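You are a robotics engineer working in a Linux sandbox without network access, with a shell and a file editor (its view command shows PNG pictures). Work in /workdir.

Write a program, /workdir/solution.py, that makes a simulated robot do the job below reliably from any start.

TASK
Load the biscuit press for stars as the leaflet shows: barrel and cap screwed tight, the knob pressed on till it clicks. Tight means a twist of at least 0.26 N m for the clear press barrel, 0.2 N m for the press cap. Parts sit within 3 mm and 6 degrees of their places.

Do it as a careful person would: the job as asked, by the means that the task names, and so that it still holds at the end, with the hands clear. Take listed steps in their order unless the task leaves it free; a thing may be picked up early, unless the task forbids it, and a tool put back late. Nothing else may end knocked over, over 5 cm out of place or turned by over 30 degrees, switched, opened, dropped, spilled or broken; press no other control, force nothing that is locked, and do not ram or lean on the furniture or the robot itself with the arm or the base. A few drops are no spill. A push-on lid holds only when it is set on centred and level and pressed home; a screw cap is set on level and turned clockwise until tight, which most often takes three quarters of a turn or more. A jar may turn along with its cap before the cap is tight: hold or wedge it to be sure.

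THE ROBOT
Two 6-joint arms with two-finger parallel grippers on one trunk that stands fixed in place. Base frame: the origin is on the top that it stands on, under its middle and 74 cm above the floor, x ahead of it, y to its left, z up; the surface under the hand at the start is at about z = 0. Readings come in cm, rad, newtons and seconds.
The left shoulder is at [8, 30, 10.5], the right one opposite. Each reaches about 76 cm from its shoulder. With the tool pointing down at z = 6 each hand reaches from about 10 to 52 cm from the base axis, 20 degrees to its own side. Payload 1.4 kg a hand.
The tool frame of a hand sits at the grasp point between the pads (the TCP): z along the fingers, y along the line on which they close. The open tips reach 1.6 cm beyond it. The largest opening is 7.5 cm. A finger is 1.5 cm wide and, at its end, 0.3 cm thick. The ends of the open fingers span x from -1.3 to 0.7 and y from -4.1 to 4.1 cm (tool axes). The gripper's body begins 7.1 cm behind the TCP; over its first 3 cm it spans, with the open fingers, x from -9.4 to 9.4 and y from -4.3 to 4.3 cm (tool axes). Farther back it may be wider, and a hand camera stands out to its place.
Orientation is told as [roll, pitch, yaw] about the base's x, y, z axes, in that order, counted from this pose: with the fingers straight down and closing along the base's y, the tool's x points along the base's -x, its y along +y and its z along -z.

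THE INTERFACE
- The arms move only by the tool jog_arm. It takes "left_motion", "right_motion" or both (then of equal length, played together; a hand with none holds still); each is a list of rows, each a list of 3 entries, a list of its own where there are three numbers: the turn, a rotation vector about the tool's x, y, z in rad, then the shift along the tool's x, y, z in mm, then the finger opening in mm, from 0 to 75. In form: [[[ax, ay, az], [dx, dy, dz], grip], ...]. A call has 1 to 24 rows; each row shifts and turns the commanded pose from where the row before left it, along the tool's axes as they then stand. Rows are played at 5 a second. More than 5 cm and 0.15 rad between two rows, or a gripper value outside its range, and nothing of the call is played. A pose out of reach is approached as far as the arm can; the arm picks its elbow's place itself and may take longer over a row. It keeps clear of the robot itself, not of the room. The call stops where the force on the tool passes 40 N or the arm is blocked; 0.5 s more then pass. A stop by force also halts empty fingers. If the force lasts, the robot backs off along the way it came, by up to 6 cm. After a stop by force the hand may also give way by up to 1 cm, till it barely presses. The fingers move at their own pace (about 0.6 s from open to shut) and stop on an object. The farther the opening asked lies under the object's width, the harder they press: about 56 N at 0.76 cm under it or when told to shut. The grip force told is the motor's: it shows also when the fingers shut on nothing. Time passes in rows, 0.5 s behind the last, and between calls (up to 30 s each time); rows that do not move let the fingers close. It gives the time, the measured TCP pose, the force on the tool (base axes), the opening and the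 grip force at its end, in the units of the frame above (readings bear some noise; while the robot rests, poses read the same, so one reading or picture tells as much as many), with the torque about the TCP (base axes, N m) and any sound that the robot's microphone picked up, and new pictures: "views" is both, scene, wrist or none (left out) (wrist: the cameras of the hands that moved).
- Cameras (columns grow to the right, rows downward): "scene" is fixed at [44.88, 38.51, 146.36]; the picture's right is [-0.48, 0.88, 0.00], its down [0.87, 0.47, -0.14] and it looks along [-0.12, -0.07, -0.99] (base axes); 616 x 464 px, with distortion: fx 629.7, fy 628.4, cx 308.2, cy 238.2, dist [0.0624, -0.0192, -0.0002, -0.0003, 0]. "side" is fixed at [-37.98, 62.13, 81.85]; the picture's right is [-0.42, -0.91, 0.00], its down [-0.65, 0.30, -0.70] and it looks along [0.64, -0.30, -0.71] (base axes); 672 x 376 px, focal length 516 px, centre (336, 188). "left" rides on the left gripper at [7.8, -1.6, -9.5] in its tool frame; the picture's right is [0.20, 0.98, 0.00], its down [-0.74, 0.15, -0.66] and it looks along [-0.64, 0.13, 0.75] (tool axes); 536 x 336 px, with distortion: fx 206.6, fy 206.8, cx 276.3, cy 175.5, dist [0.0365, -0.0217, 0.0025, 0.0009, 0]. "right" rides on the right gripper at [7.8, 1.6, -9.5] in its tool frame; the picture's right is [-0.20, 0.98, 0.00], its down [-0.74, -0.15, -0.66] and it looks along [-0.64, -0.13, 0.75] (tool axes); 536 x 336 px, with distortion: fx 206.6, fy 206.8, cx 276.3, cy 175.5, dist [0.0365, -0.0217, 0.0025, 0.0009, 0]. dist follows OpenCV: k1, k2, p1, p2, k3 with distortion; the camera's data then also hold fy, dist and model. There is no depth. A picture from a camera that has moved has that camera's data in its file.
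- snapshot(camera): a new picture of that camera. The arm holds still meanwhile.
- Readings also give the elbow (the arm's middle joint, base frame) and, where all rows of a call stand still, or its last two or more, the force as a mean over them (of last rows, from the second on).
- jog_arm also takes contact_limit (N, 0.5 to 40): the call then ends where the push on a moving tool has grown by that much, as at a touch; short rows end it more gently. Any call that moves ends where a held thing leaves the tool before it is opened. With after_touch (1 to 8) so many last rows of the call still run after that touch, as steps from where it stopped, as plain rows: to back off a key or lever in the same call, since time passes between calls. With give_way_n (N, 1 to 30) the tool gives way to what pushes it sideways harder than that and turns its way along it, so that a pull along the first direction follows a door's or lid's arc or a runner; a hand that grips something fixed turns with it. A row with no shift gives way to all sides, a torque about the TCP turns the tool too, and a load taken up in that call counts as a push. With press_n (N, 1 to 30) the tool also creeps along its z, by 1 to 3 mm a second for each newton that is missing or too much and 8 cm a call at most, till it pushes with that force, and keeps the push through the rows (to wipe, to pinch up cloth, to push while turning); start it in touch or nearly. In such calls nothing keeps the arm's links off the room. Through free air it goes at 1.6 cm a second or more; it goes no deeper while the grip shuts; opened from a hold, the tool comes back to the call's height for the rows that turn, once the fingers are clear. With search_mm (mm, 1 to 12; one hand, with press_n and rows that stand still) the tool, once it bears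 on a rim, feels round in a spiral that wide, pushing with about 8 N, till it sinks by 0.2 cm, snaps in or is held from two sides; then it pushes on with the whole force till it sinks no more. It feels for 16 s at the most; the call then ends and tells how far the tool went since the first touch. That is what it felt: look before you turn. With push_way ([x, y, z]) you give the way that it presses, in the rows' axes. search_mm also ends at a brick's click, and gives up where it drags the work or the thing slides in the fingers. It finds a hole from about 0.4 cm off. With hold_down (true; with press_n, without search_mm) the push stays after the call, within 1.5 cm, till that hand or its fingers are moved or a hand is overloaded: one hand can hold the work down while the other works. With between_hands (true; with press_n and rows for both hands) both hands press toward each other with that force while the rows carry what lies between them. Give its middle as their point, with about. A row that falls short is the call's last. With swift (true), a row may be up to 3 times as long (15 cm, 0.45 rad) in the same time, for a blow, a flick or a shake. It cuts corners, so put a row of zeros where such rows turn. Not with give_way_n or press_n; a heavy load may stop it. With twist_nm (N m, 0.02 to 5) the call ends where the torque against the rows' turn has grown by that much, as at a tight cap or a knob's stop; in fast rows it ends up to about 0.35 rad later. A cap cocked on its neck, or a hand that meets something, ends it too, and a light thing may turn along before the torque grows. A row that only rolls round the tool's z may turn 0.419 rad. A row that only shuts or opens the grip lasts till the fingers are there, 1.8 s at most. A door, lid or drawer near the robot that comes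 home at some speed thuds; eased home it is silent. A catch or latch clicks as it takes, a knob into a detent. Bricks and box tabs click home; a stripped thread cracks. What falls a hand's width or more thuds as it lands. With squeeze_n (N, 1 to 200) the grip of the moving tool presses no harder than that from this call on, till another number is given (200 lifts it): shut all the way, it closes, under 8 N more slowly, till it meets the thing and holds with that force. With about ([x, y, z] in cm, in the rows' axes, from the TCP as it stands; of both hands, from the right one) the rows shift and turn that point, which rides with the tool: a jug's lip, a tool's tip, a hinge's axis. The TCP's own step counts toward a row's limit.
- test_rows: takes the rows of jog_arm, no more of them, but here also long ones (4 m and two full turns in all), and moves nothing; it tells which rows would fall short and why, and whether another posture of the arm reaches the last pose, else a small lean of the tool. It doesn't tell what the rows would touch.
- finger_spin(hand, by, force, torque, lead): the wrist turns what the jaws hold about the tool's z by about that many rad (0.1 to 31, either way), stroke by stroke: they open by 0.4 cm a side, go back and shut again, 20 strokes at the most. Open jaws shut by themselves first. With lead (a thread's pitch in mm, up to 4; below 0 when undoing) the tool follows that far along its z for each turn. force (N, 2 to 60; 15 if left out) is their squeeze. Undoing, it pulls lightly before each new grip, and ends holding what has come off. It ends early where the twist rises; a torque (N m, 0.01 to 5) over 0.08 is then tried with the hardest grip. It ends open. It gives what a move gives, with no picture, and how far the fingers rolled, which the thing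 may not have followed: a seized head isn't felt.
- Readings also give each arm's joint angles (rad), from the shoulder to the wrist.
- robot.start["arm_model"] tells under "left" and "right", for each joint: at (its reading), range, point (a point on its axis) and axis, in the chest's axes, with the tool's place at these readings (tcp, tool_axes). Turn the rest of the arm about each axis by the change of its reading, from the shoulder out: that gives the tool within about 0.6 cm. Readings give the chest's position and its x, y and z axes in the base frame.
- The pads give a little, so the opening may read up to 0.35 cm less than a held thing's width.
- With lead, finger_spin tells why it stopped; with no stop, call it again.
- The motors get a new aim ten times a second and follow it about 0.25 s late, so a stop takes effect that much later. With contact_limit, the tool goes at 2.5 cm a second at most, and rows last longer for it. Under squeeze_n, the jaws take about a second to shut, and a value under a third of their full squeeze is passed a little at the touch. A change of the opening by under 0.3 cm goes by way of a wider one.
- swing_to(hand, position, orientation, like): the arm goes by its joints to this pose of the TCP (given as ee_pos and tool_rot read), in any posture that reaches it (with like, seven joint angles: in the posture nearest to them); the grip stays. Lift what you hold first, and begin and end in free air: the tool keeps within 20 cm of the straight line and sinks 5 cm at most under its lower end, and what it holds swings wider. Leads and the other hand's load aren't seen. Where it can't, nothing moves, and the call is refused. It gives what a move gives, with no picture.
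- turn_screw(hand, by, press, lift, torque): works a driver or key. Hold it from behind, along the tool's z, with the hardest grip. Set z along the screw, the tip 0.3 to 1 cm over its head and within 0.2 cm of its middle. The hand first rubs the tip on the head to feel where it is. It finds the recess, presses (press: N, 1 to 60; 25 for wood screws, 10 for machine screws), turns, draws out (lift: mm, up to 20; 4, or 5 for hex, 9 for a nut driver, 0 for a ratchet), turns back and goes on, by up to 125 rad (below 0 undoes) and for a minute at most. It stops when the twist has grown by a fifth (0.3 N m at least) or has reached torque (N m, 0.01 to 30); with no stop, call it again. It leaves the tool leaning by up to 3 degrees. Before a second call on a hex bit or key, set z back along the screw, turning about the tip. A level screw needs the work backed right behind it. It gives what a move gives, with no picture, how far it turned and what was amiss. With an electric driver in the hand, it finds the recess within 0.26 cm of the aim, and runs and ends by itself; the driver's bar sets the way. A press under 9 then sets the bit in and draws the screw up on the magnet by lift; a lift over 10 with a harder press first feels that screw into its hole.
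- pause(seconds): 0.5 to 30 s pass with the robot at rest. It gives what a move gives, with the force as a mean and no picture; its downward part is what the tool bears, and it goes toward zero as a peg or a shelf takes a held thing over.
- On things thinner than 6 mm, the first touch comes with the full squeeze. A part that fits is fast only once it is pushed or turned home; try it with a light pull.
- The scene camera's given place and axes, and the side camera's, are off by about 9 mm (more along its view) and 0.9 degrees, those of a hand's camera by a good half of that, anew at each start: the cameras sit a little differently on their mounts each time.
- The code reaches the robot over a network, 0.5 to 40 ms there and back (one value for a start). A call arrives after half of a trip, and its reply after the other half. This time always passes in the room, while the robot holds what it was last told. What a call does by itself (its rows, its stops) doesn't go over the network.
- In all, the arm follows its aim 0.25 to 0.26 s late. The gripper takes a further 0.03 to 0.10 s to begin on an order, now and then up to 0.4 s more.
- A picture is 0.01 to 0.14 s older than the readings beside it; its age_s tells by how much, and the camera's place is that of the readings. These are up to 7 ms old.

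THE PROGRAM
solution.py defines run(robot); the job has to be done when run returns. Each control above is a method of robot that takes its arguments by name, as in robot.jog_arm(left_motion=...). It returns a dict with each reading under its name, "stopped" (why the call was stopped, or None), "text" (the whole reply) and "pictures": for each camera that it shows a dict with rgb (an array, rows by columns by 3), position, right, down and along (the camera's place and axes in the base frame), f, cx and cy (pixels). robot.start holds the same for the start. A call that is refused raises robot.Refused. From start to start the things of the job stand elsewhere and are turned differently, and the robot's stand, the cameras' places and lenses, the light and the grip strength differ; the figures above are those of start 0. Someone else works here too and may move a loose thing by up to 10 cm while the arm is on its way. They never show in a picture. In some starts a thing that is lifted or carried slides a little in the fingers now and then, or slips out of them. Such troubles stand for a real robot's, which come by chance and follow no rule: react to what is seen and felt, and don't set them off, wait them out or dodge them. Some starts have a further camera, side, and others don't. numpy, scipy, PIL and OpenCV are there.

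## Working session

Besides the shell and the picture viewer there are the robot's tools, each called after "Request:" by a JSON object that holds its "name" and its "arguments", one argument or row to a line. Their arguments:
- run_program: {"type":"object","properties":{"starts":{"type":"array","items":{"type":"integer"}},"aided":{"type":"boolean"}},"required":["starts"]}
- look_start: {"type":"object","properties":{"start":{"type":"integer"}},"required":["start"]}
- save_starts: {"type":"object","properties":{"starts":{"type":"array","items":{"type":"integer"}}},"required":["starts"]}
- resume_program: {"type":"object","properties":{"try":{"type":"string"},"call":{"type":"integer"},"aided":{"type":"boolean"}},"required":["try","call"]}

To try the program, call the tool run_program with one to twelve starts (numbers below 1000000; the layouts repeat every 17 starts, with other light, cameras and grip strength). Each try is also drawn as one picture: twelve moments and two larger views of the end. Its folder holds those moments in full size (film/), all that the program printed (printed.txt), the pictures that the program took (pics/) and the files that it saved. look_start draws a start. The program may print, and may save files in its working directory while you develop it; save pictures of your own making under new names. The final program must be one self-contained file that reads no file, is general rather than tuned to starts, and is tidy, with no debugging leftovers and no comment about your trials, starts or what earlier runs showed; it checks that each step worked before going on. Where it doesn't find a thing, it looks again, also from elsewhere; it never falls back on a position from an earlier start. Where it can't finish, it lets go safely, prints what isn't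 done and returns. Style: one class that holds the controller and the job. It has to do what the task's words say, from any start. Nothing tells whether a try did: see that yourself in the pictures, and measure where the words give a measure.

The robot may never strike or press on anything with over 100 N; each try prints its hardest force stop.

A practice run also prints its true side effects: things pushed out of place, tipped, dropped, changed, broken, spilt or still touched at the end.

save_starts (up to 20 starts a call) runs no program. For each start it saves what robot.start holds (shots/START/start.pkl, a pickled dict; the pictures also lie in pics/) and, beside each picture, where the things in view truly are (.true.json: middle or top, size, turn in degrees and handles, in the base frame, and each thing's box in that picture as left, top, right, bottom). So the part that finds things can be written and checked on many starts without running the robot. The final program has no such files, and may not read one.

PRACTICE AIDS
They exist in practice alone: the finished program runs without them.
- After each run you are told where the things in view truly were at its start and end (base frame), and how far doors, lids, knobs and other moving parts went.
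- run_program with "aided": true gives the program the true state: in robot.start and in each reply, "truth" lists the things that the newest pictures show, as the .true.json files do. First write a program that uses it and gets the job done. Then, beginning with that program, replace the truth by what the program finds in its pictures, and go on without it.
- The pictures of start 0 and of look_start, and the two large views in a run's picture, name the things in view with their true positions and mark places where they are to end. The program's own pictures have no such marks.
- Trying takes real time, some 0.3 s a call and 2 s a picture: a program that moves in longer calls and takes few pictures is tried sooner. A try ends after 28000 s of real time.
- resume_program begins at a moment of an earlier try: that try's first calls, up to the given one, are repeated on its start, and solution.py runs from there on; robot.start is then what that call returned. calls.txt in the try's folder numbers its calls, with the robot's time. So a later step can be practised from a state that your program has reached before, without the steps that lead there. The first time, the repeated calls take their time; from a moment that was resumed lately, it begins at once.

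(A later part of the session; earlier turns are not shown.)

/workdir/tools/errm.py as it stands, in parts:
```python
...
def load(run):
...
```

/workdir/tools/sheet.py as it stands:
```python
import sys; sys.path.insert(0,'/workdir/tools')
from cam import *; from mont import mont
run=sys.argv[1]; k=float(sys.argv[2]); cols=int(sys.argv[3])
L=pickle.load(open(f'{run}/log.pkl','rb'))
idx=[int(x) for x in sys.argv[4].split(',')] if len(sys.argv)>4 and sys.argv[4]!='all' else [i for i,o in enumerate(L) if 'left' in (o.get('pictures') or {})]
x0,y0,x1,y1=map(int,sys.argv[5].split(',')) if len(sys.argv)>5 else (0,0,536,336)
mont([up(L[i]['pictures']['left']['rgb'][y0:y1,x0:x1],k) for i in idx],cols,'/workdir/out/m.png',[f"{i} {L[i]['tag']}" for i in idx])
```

View /workdir/out/m.png

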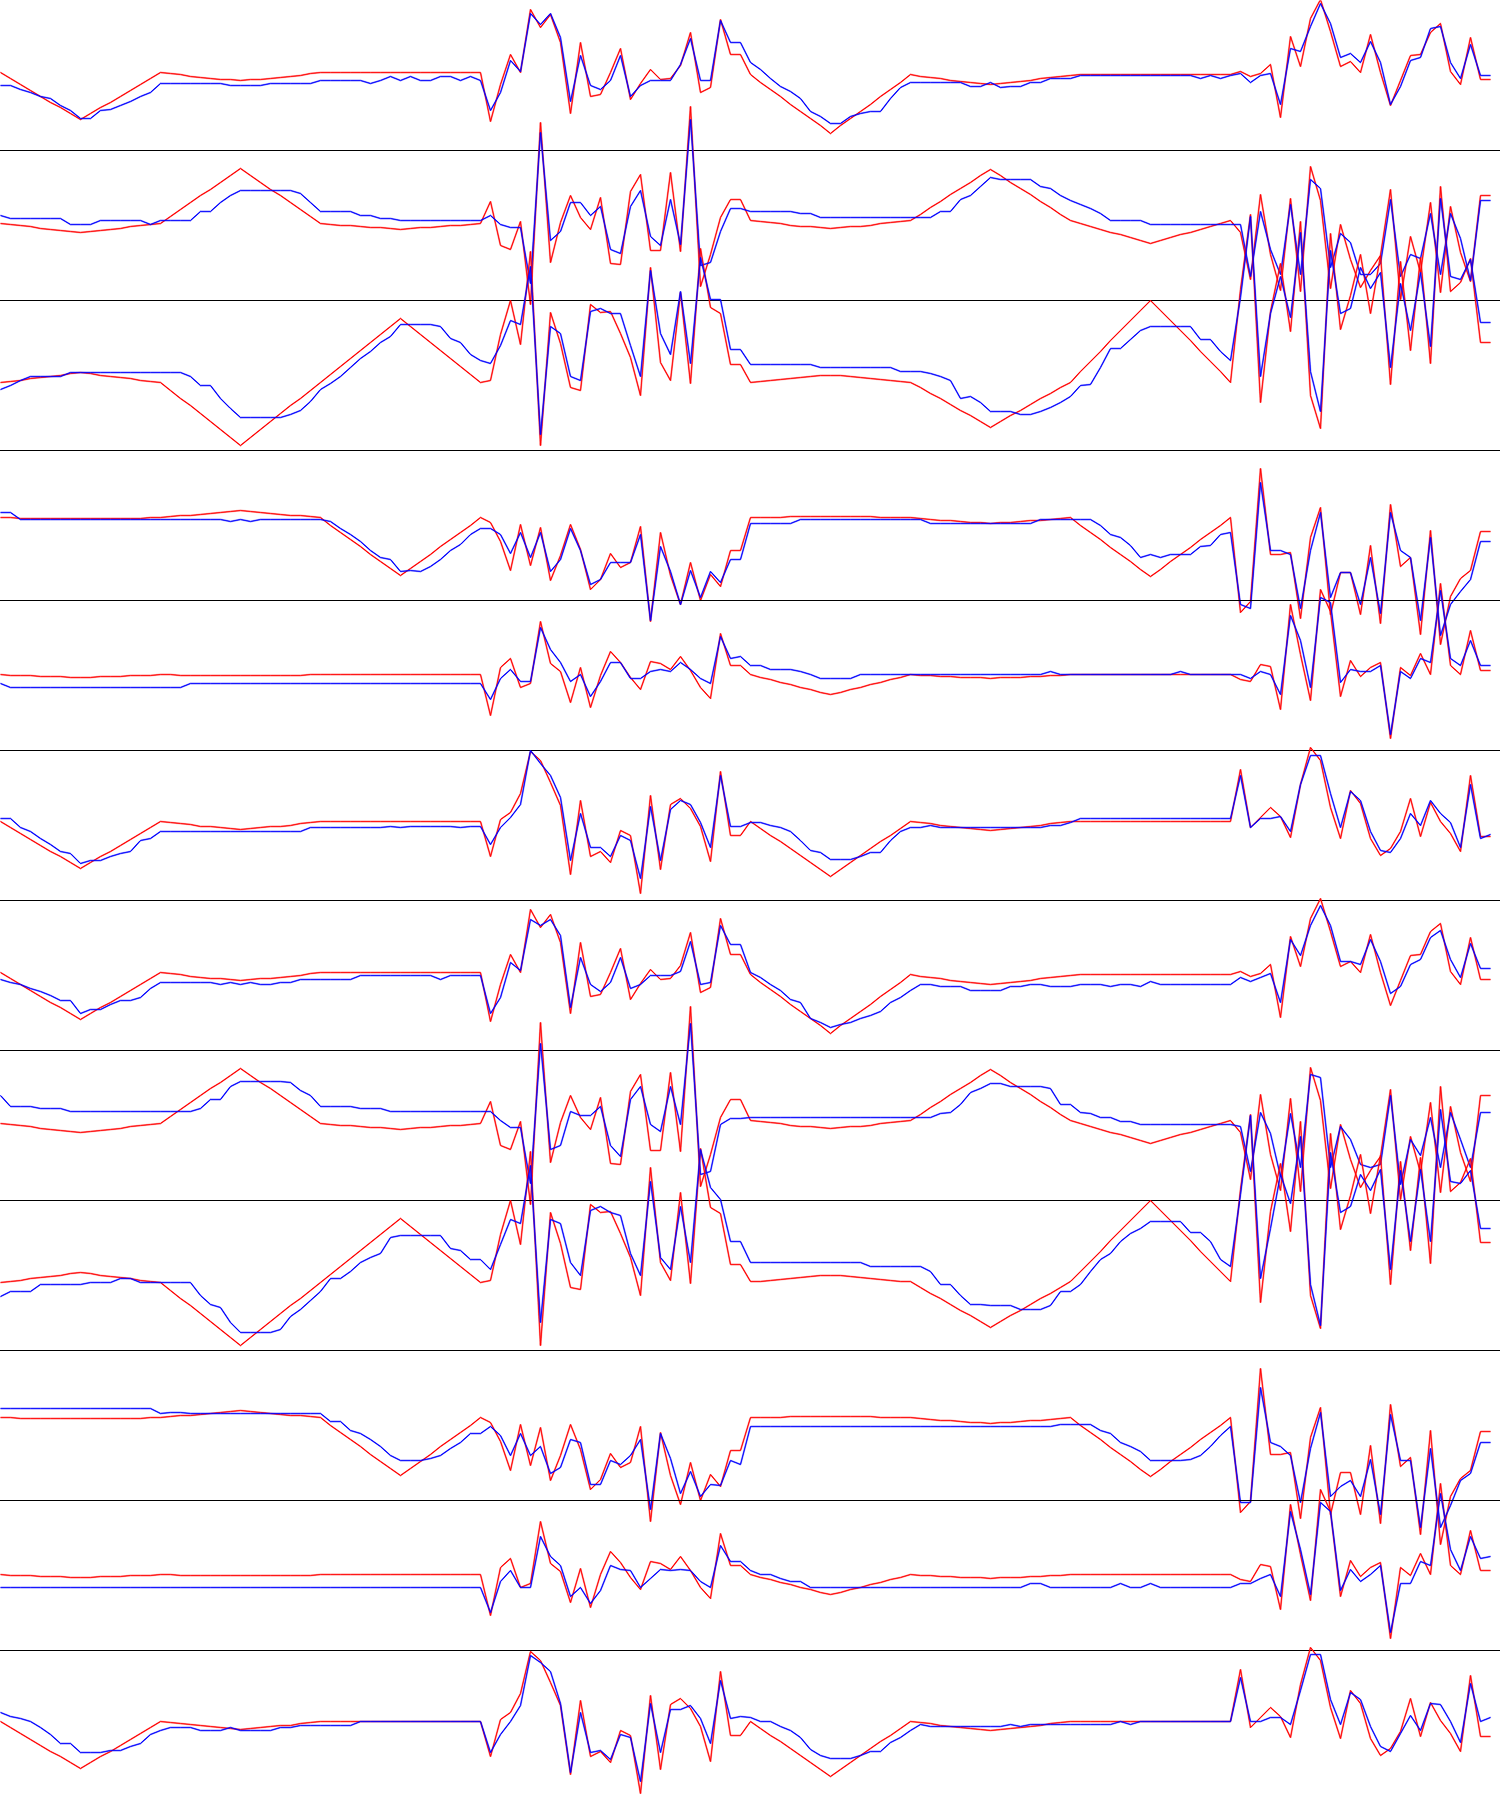

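```bash
cd /workdir && cat tools/ba.py | head -40; python3 -c "
import pickle; print(pickle.load(open('out/par.pkl','rb')))"; python3 tools/sheet.py runs/005_start6 2.2 3 30,31,34,35,22,23 140,0,420,230
```

```text
import sys; sys.path.insert(0,'/workdir/tools')
from fit import *; from mont import mont; import pnp, fit
from scipy.optimize import least_squares
import scipy.sparse as sp, scipy.sparse.linalg as spl
np.set_printoptions(precision=2,suppress=True,linewidth=200)
PAR=dict(fh=1.9,fR=3.7,fz=0.4,fo=2.95,fH=3.2,fi=2.65,fl=1.0,ch=0.5,cR=3.0,cz=1.9,cb=1.1,cH=2.8,si=.55,sR=1.,sH=2.2,pR=2.1,pz=.8,pr=.4,pH=9.9,pc=.3,dR=2.05,dc=1.8,dz=.25,dz2=8.75,dH=9,
 ks=1.2,kz=1.8,kR=2,k1=2.8,k2=3.05,k3=3.3,DR=2.45,Dz=.4,ri=2.15,rR=2.5,rz=.4,bi=2.25,bo=2.6,bz=9.6,bH=11,Bi=2.25,Bo=2.5,Bz=.6)
DEF={'press foot':([('fh',0),('fR',0),('fR','fz'),('fo','fz'),('fo','fH'),('fi','fH'),('fi','fl'),('fh','fl')],[]),
'press cap':([('ch',0),('cR',0),('cR','cz'),('cb','cz'),('cb','cH'),('ch','cH')],[]),
'brass stop sleeve':([('si',0),('sR',0),('sR','sH'),('si','sH')],[]),
'plunger':([(0,0),('pR',0),('pR','pz'),('pr','pz'),('pr',9.8),('pc','pH'),(0,'pH')],[4]),
'roll of chilled dough':([(0,0),('dc',0),('dR','dz'),('dR','dz2'),('dc','dH'),(0,'dH')],[1,2,3,4]),
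'palm knob':([(0,0),('ks',0),('ks','kz'),('kR','kz'),('kR','k1'),(1.8,'k2'),(1.1,'k3'),(0,3.4)],[2,3,4,5,6]),
'star disc':([(0,0),('DR',0),('DR','Dz'),(0,'Dz')],[2]),
'sealing ring':([('ri',0),('rR',0),('rR','rz'),('ri','rz')],[0,1,2,3]),
'clear press barrel':([('bi','bz'),('bo','bz'),('bo','bH'),('bi','bH')],[]),
'barrel bottom':([('Bi',0),('Bo',0),('Bo','Bz'),('Bi','Bz')],[])}
DEF['clover disc']=DEF['ribbon disc']=DEF['star disc']
try: PAR.update(pickle.load(open('/workdir/out/par.pkl','rb')))
except Exception: pass
K=list(PAR); par=np.array([PAR[k] for k in K],float); par0=par.copy()
def build():
    for n,(d,sm) in DEF.items(): SH[n]=Shape([[par[K.index(v)] if isinstance(v,str) else v for v in p] for p in d],smooth=sm)
V=[];OB={}
for run in sys.argv[1:]:
    L=pickle.load(open(run+'/log.pkl','rb')); P=pickle.load(open(run+'/poses.pkl','rb')); T={}
    for i,o in enumerate(L):
        O=pnp.objs(o,T); O+=[('barrel bottom',p) for n,p in O if n=='clear press barrel']
        if i in P and P[i][2]<0.6:
            keys=[]
            for n,p in O:
                if n=='dough dish': continue
                key=(run,'clear press barrel' if n=='barrel bottom' else n,*p); OB.setdefault(key,p.copy()); keys.append((n,key))
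            c=Cam(o['pictures']['left']); V.append(dict(run=run,i=i,c=c,f=feat(c.rgb),R=P[i][0],t=P[i][1],keys=keys,mask=finger_mask(c.rgb.shape,o['left_grip_width'])))
OK=list(OB); nv=len(V); N=6*nv+2*len(OK)+len(K)
for it,S in enumerate((3,3,2.5,2,2,1.5,1.5,1.5,1.2,1.2,1.2,1.2)):
    build(); H=np.zeros((N,N)); g=np.zeros(N); tot=[]
    for vi,v in enumerate(V):
        c,R,t=v['c'],v['R'],v['t']; O=[(n,OB[k]) for n,k in v['keys']]; v['res']=[]
        for n,key in v['keys']:
{'fh': np.float64(1.857751640230363), 'fR': np.float64(3.677186136155959), 'fz': np.float64(0.45852740457335217), 'fo': np.float64(2.977571631356959), 'fH': np.float64(3.1775873360365847), 'fi': np.float64(2.6481745694941563), 'fl': np.float64(1.3539693851574393), 'ch': np.float64(0.5601532856884947), 'cR': np.float64(2.9827547531082725), 'cz': np.float64(1.6920597939194382), 'cb': np.float64(1.1987940031595319), 'cH': np.float64(2.713980358952101), 'si': np.float64(0.6016151300302389), 'sR': np.float64(0.9945780475380807), 'sH': np.float64(2.1150188851792473), 'pR': np.float64(2.16410257434407), 'pz': np.float64(1.147138373059057), 'pr': np.float64(0.4804854547920954), 'pH': np.float64(9.840755000075896), 'pc': np.float64(0.4020358297249589), 'dR': np.float64(2.052019399950652), 'dc': np.float64(1.822887779044453), 'dz': np.float64(0.36270052462875807), 'dz2': np.float64(8.69515735084129), 'dH': np.float64(8.983919967480643), 'ks': np.float64(1.2640122271703615), 'kz': np.float64(1.9682004103060624), 'kR': np.float64(1.9582416119300197), 'k1': np.float64(2.8209762166224532), 'k2': np.float64(3.070058176740444), 'k3': np.float64(3.285652666348462), 'DR': np.float64(2.431629485303634), 'Dz': np.float64(0.3518081293933637), 'ri': np.float64(2.1336364042632594), 'rR': np.float64(2.4852082746491293),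 'rz': np.float64(0.3000912089423257), 'bi': np.float64(2.262808903236742), 'bo': np.float64(2.5530407433916005), 'bz': np.float64(9.570697032193205), 'bH': np.float64(11.053959036643544), 'Bi': np.float64(2.273575062436366), 'Bo': np.float64(2.4116016826878672), 'Bz': np.float64(0.6906615176697812)}
```

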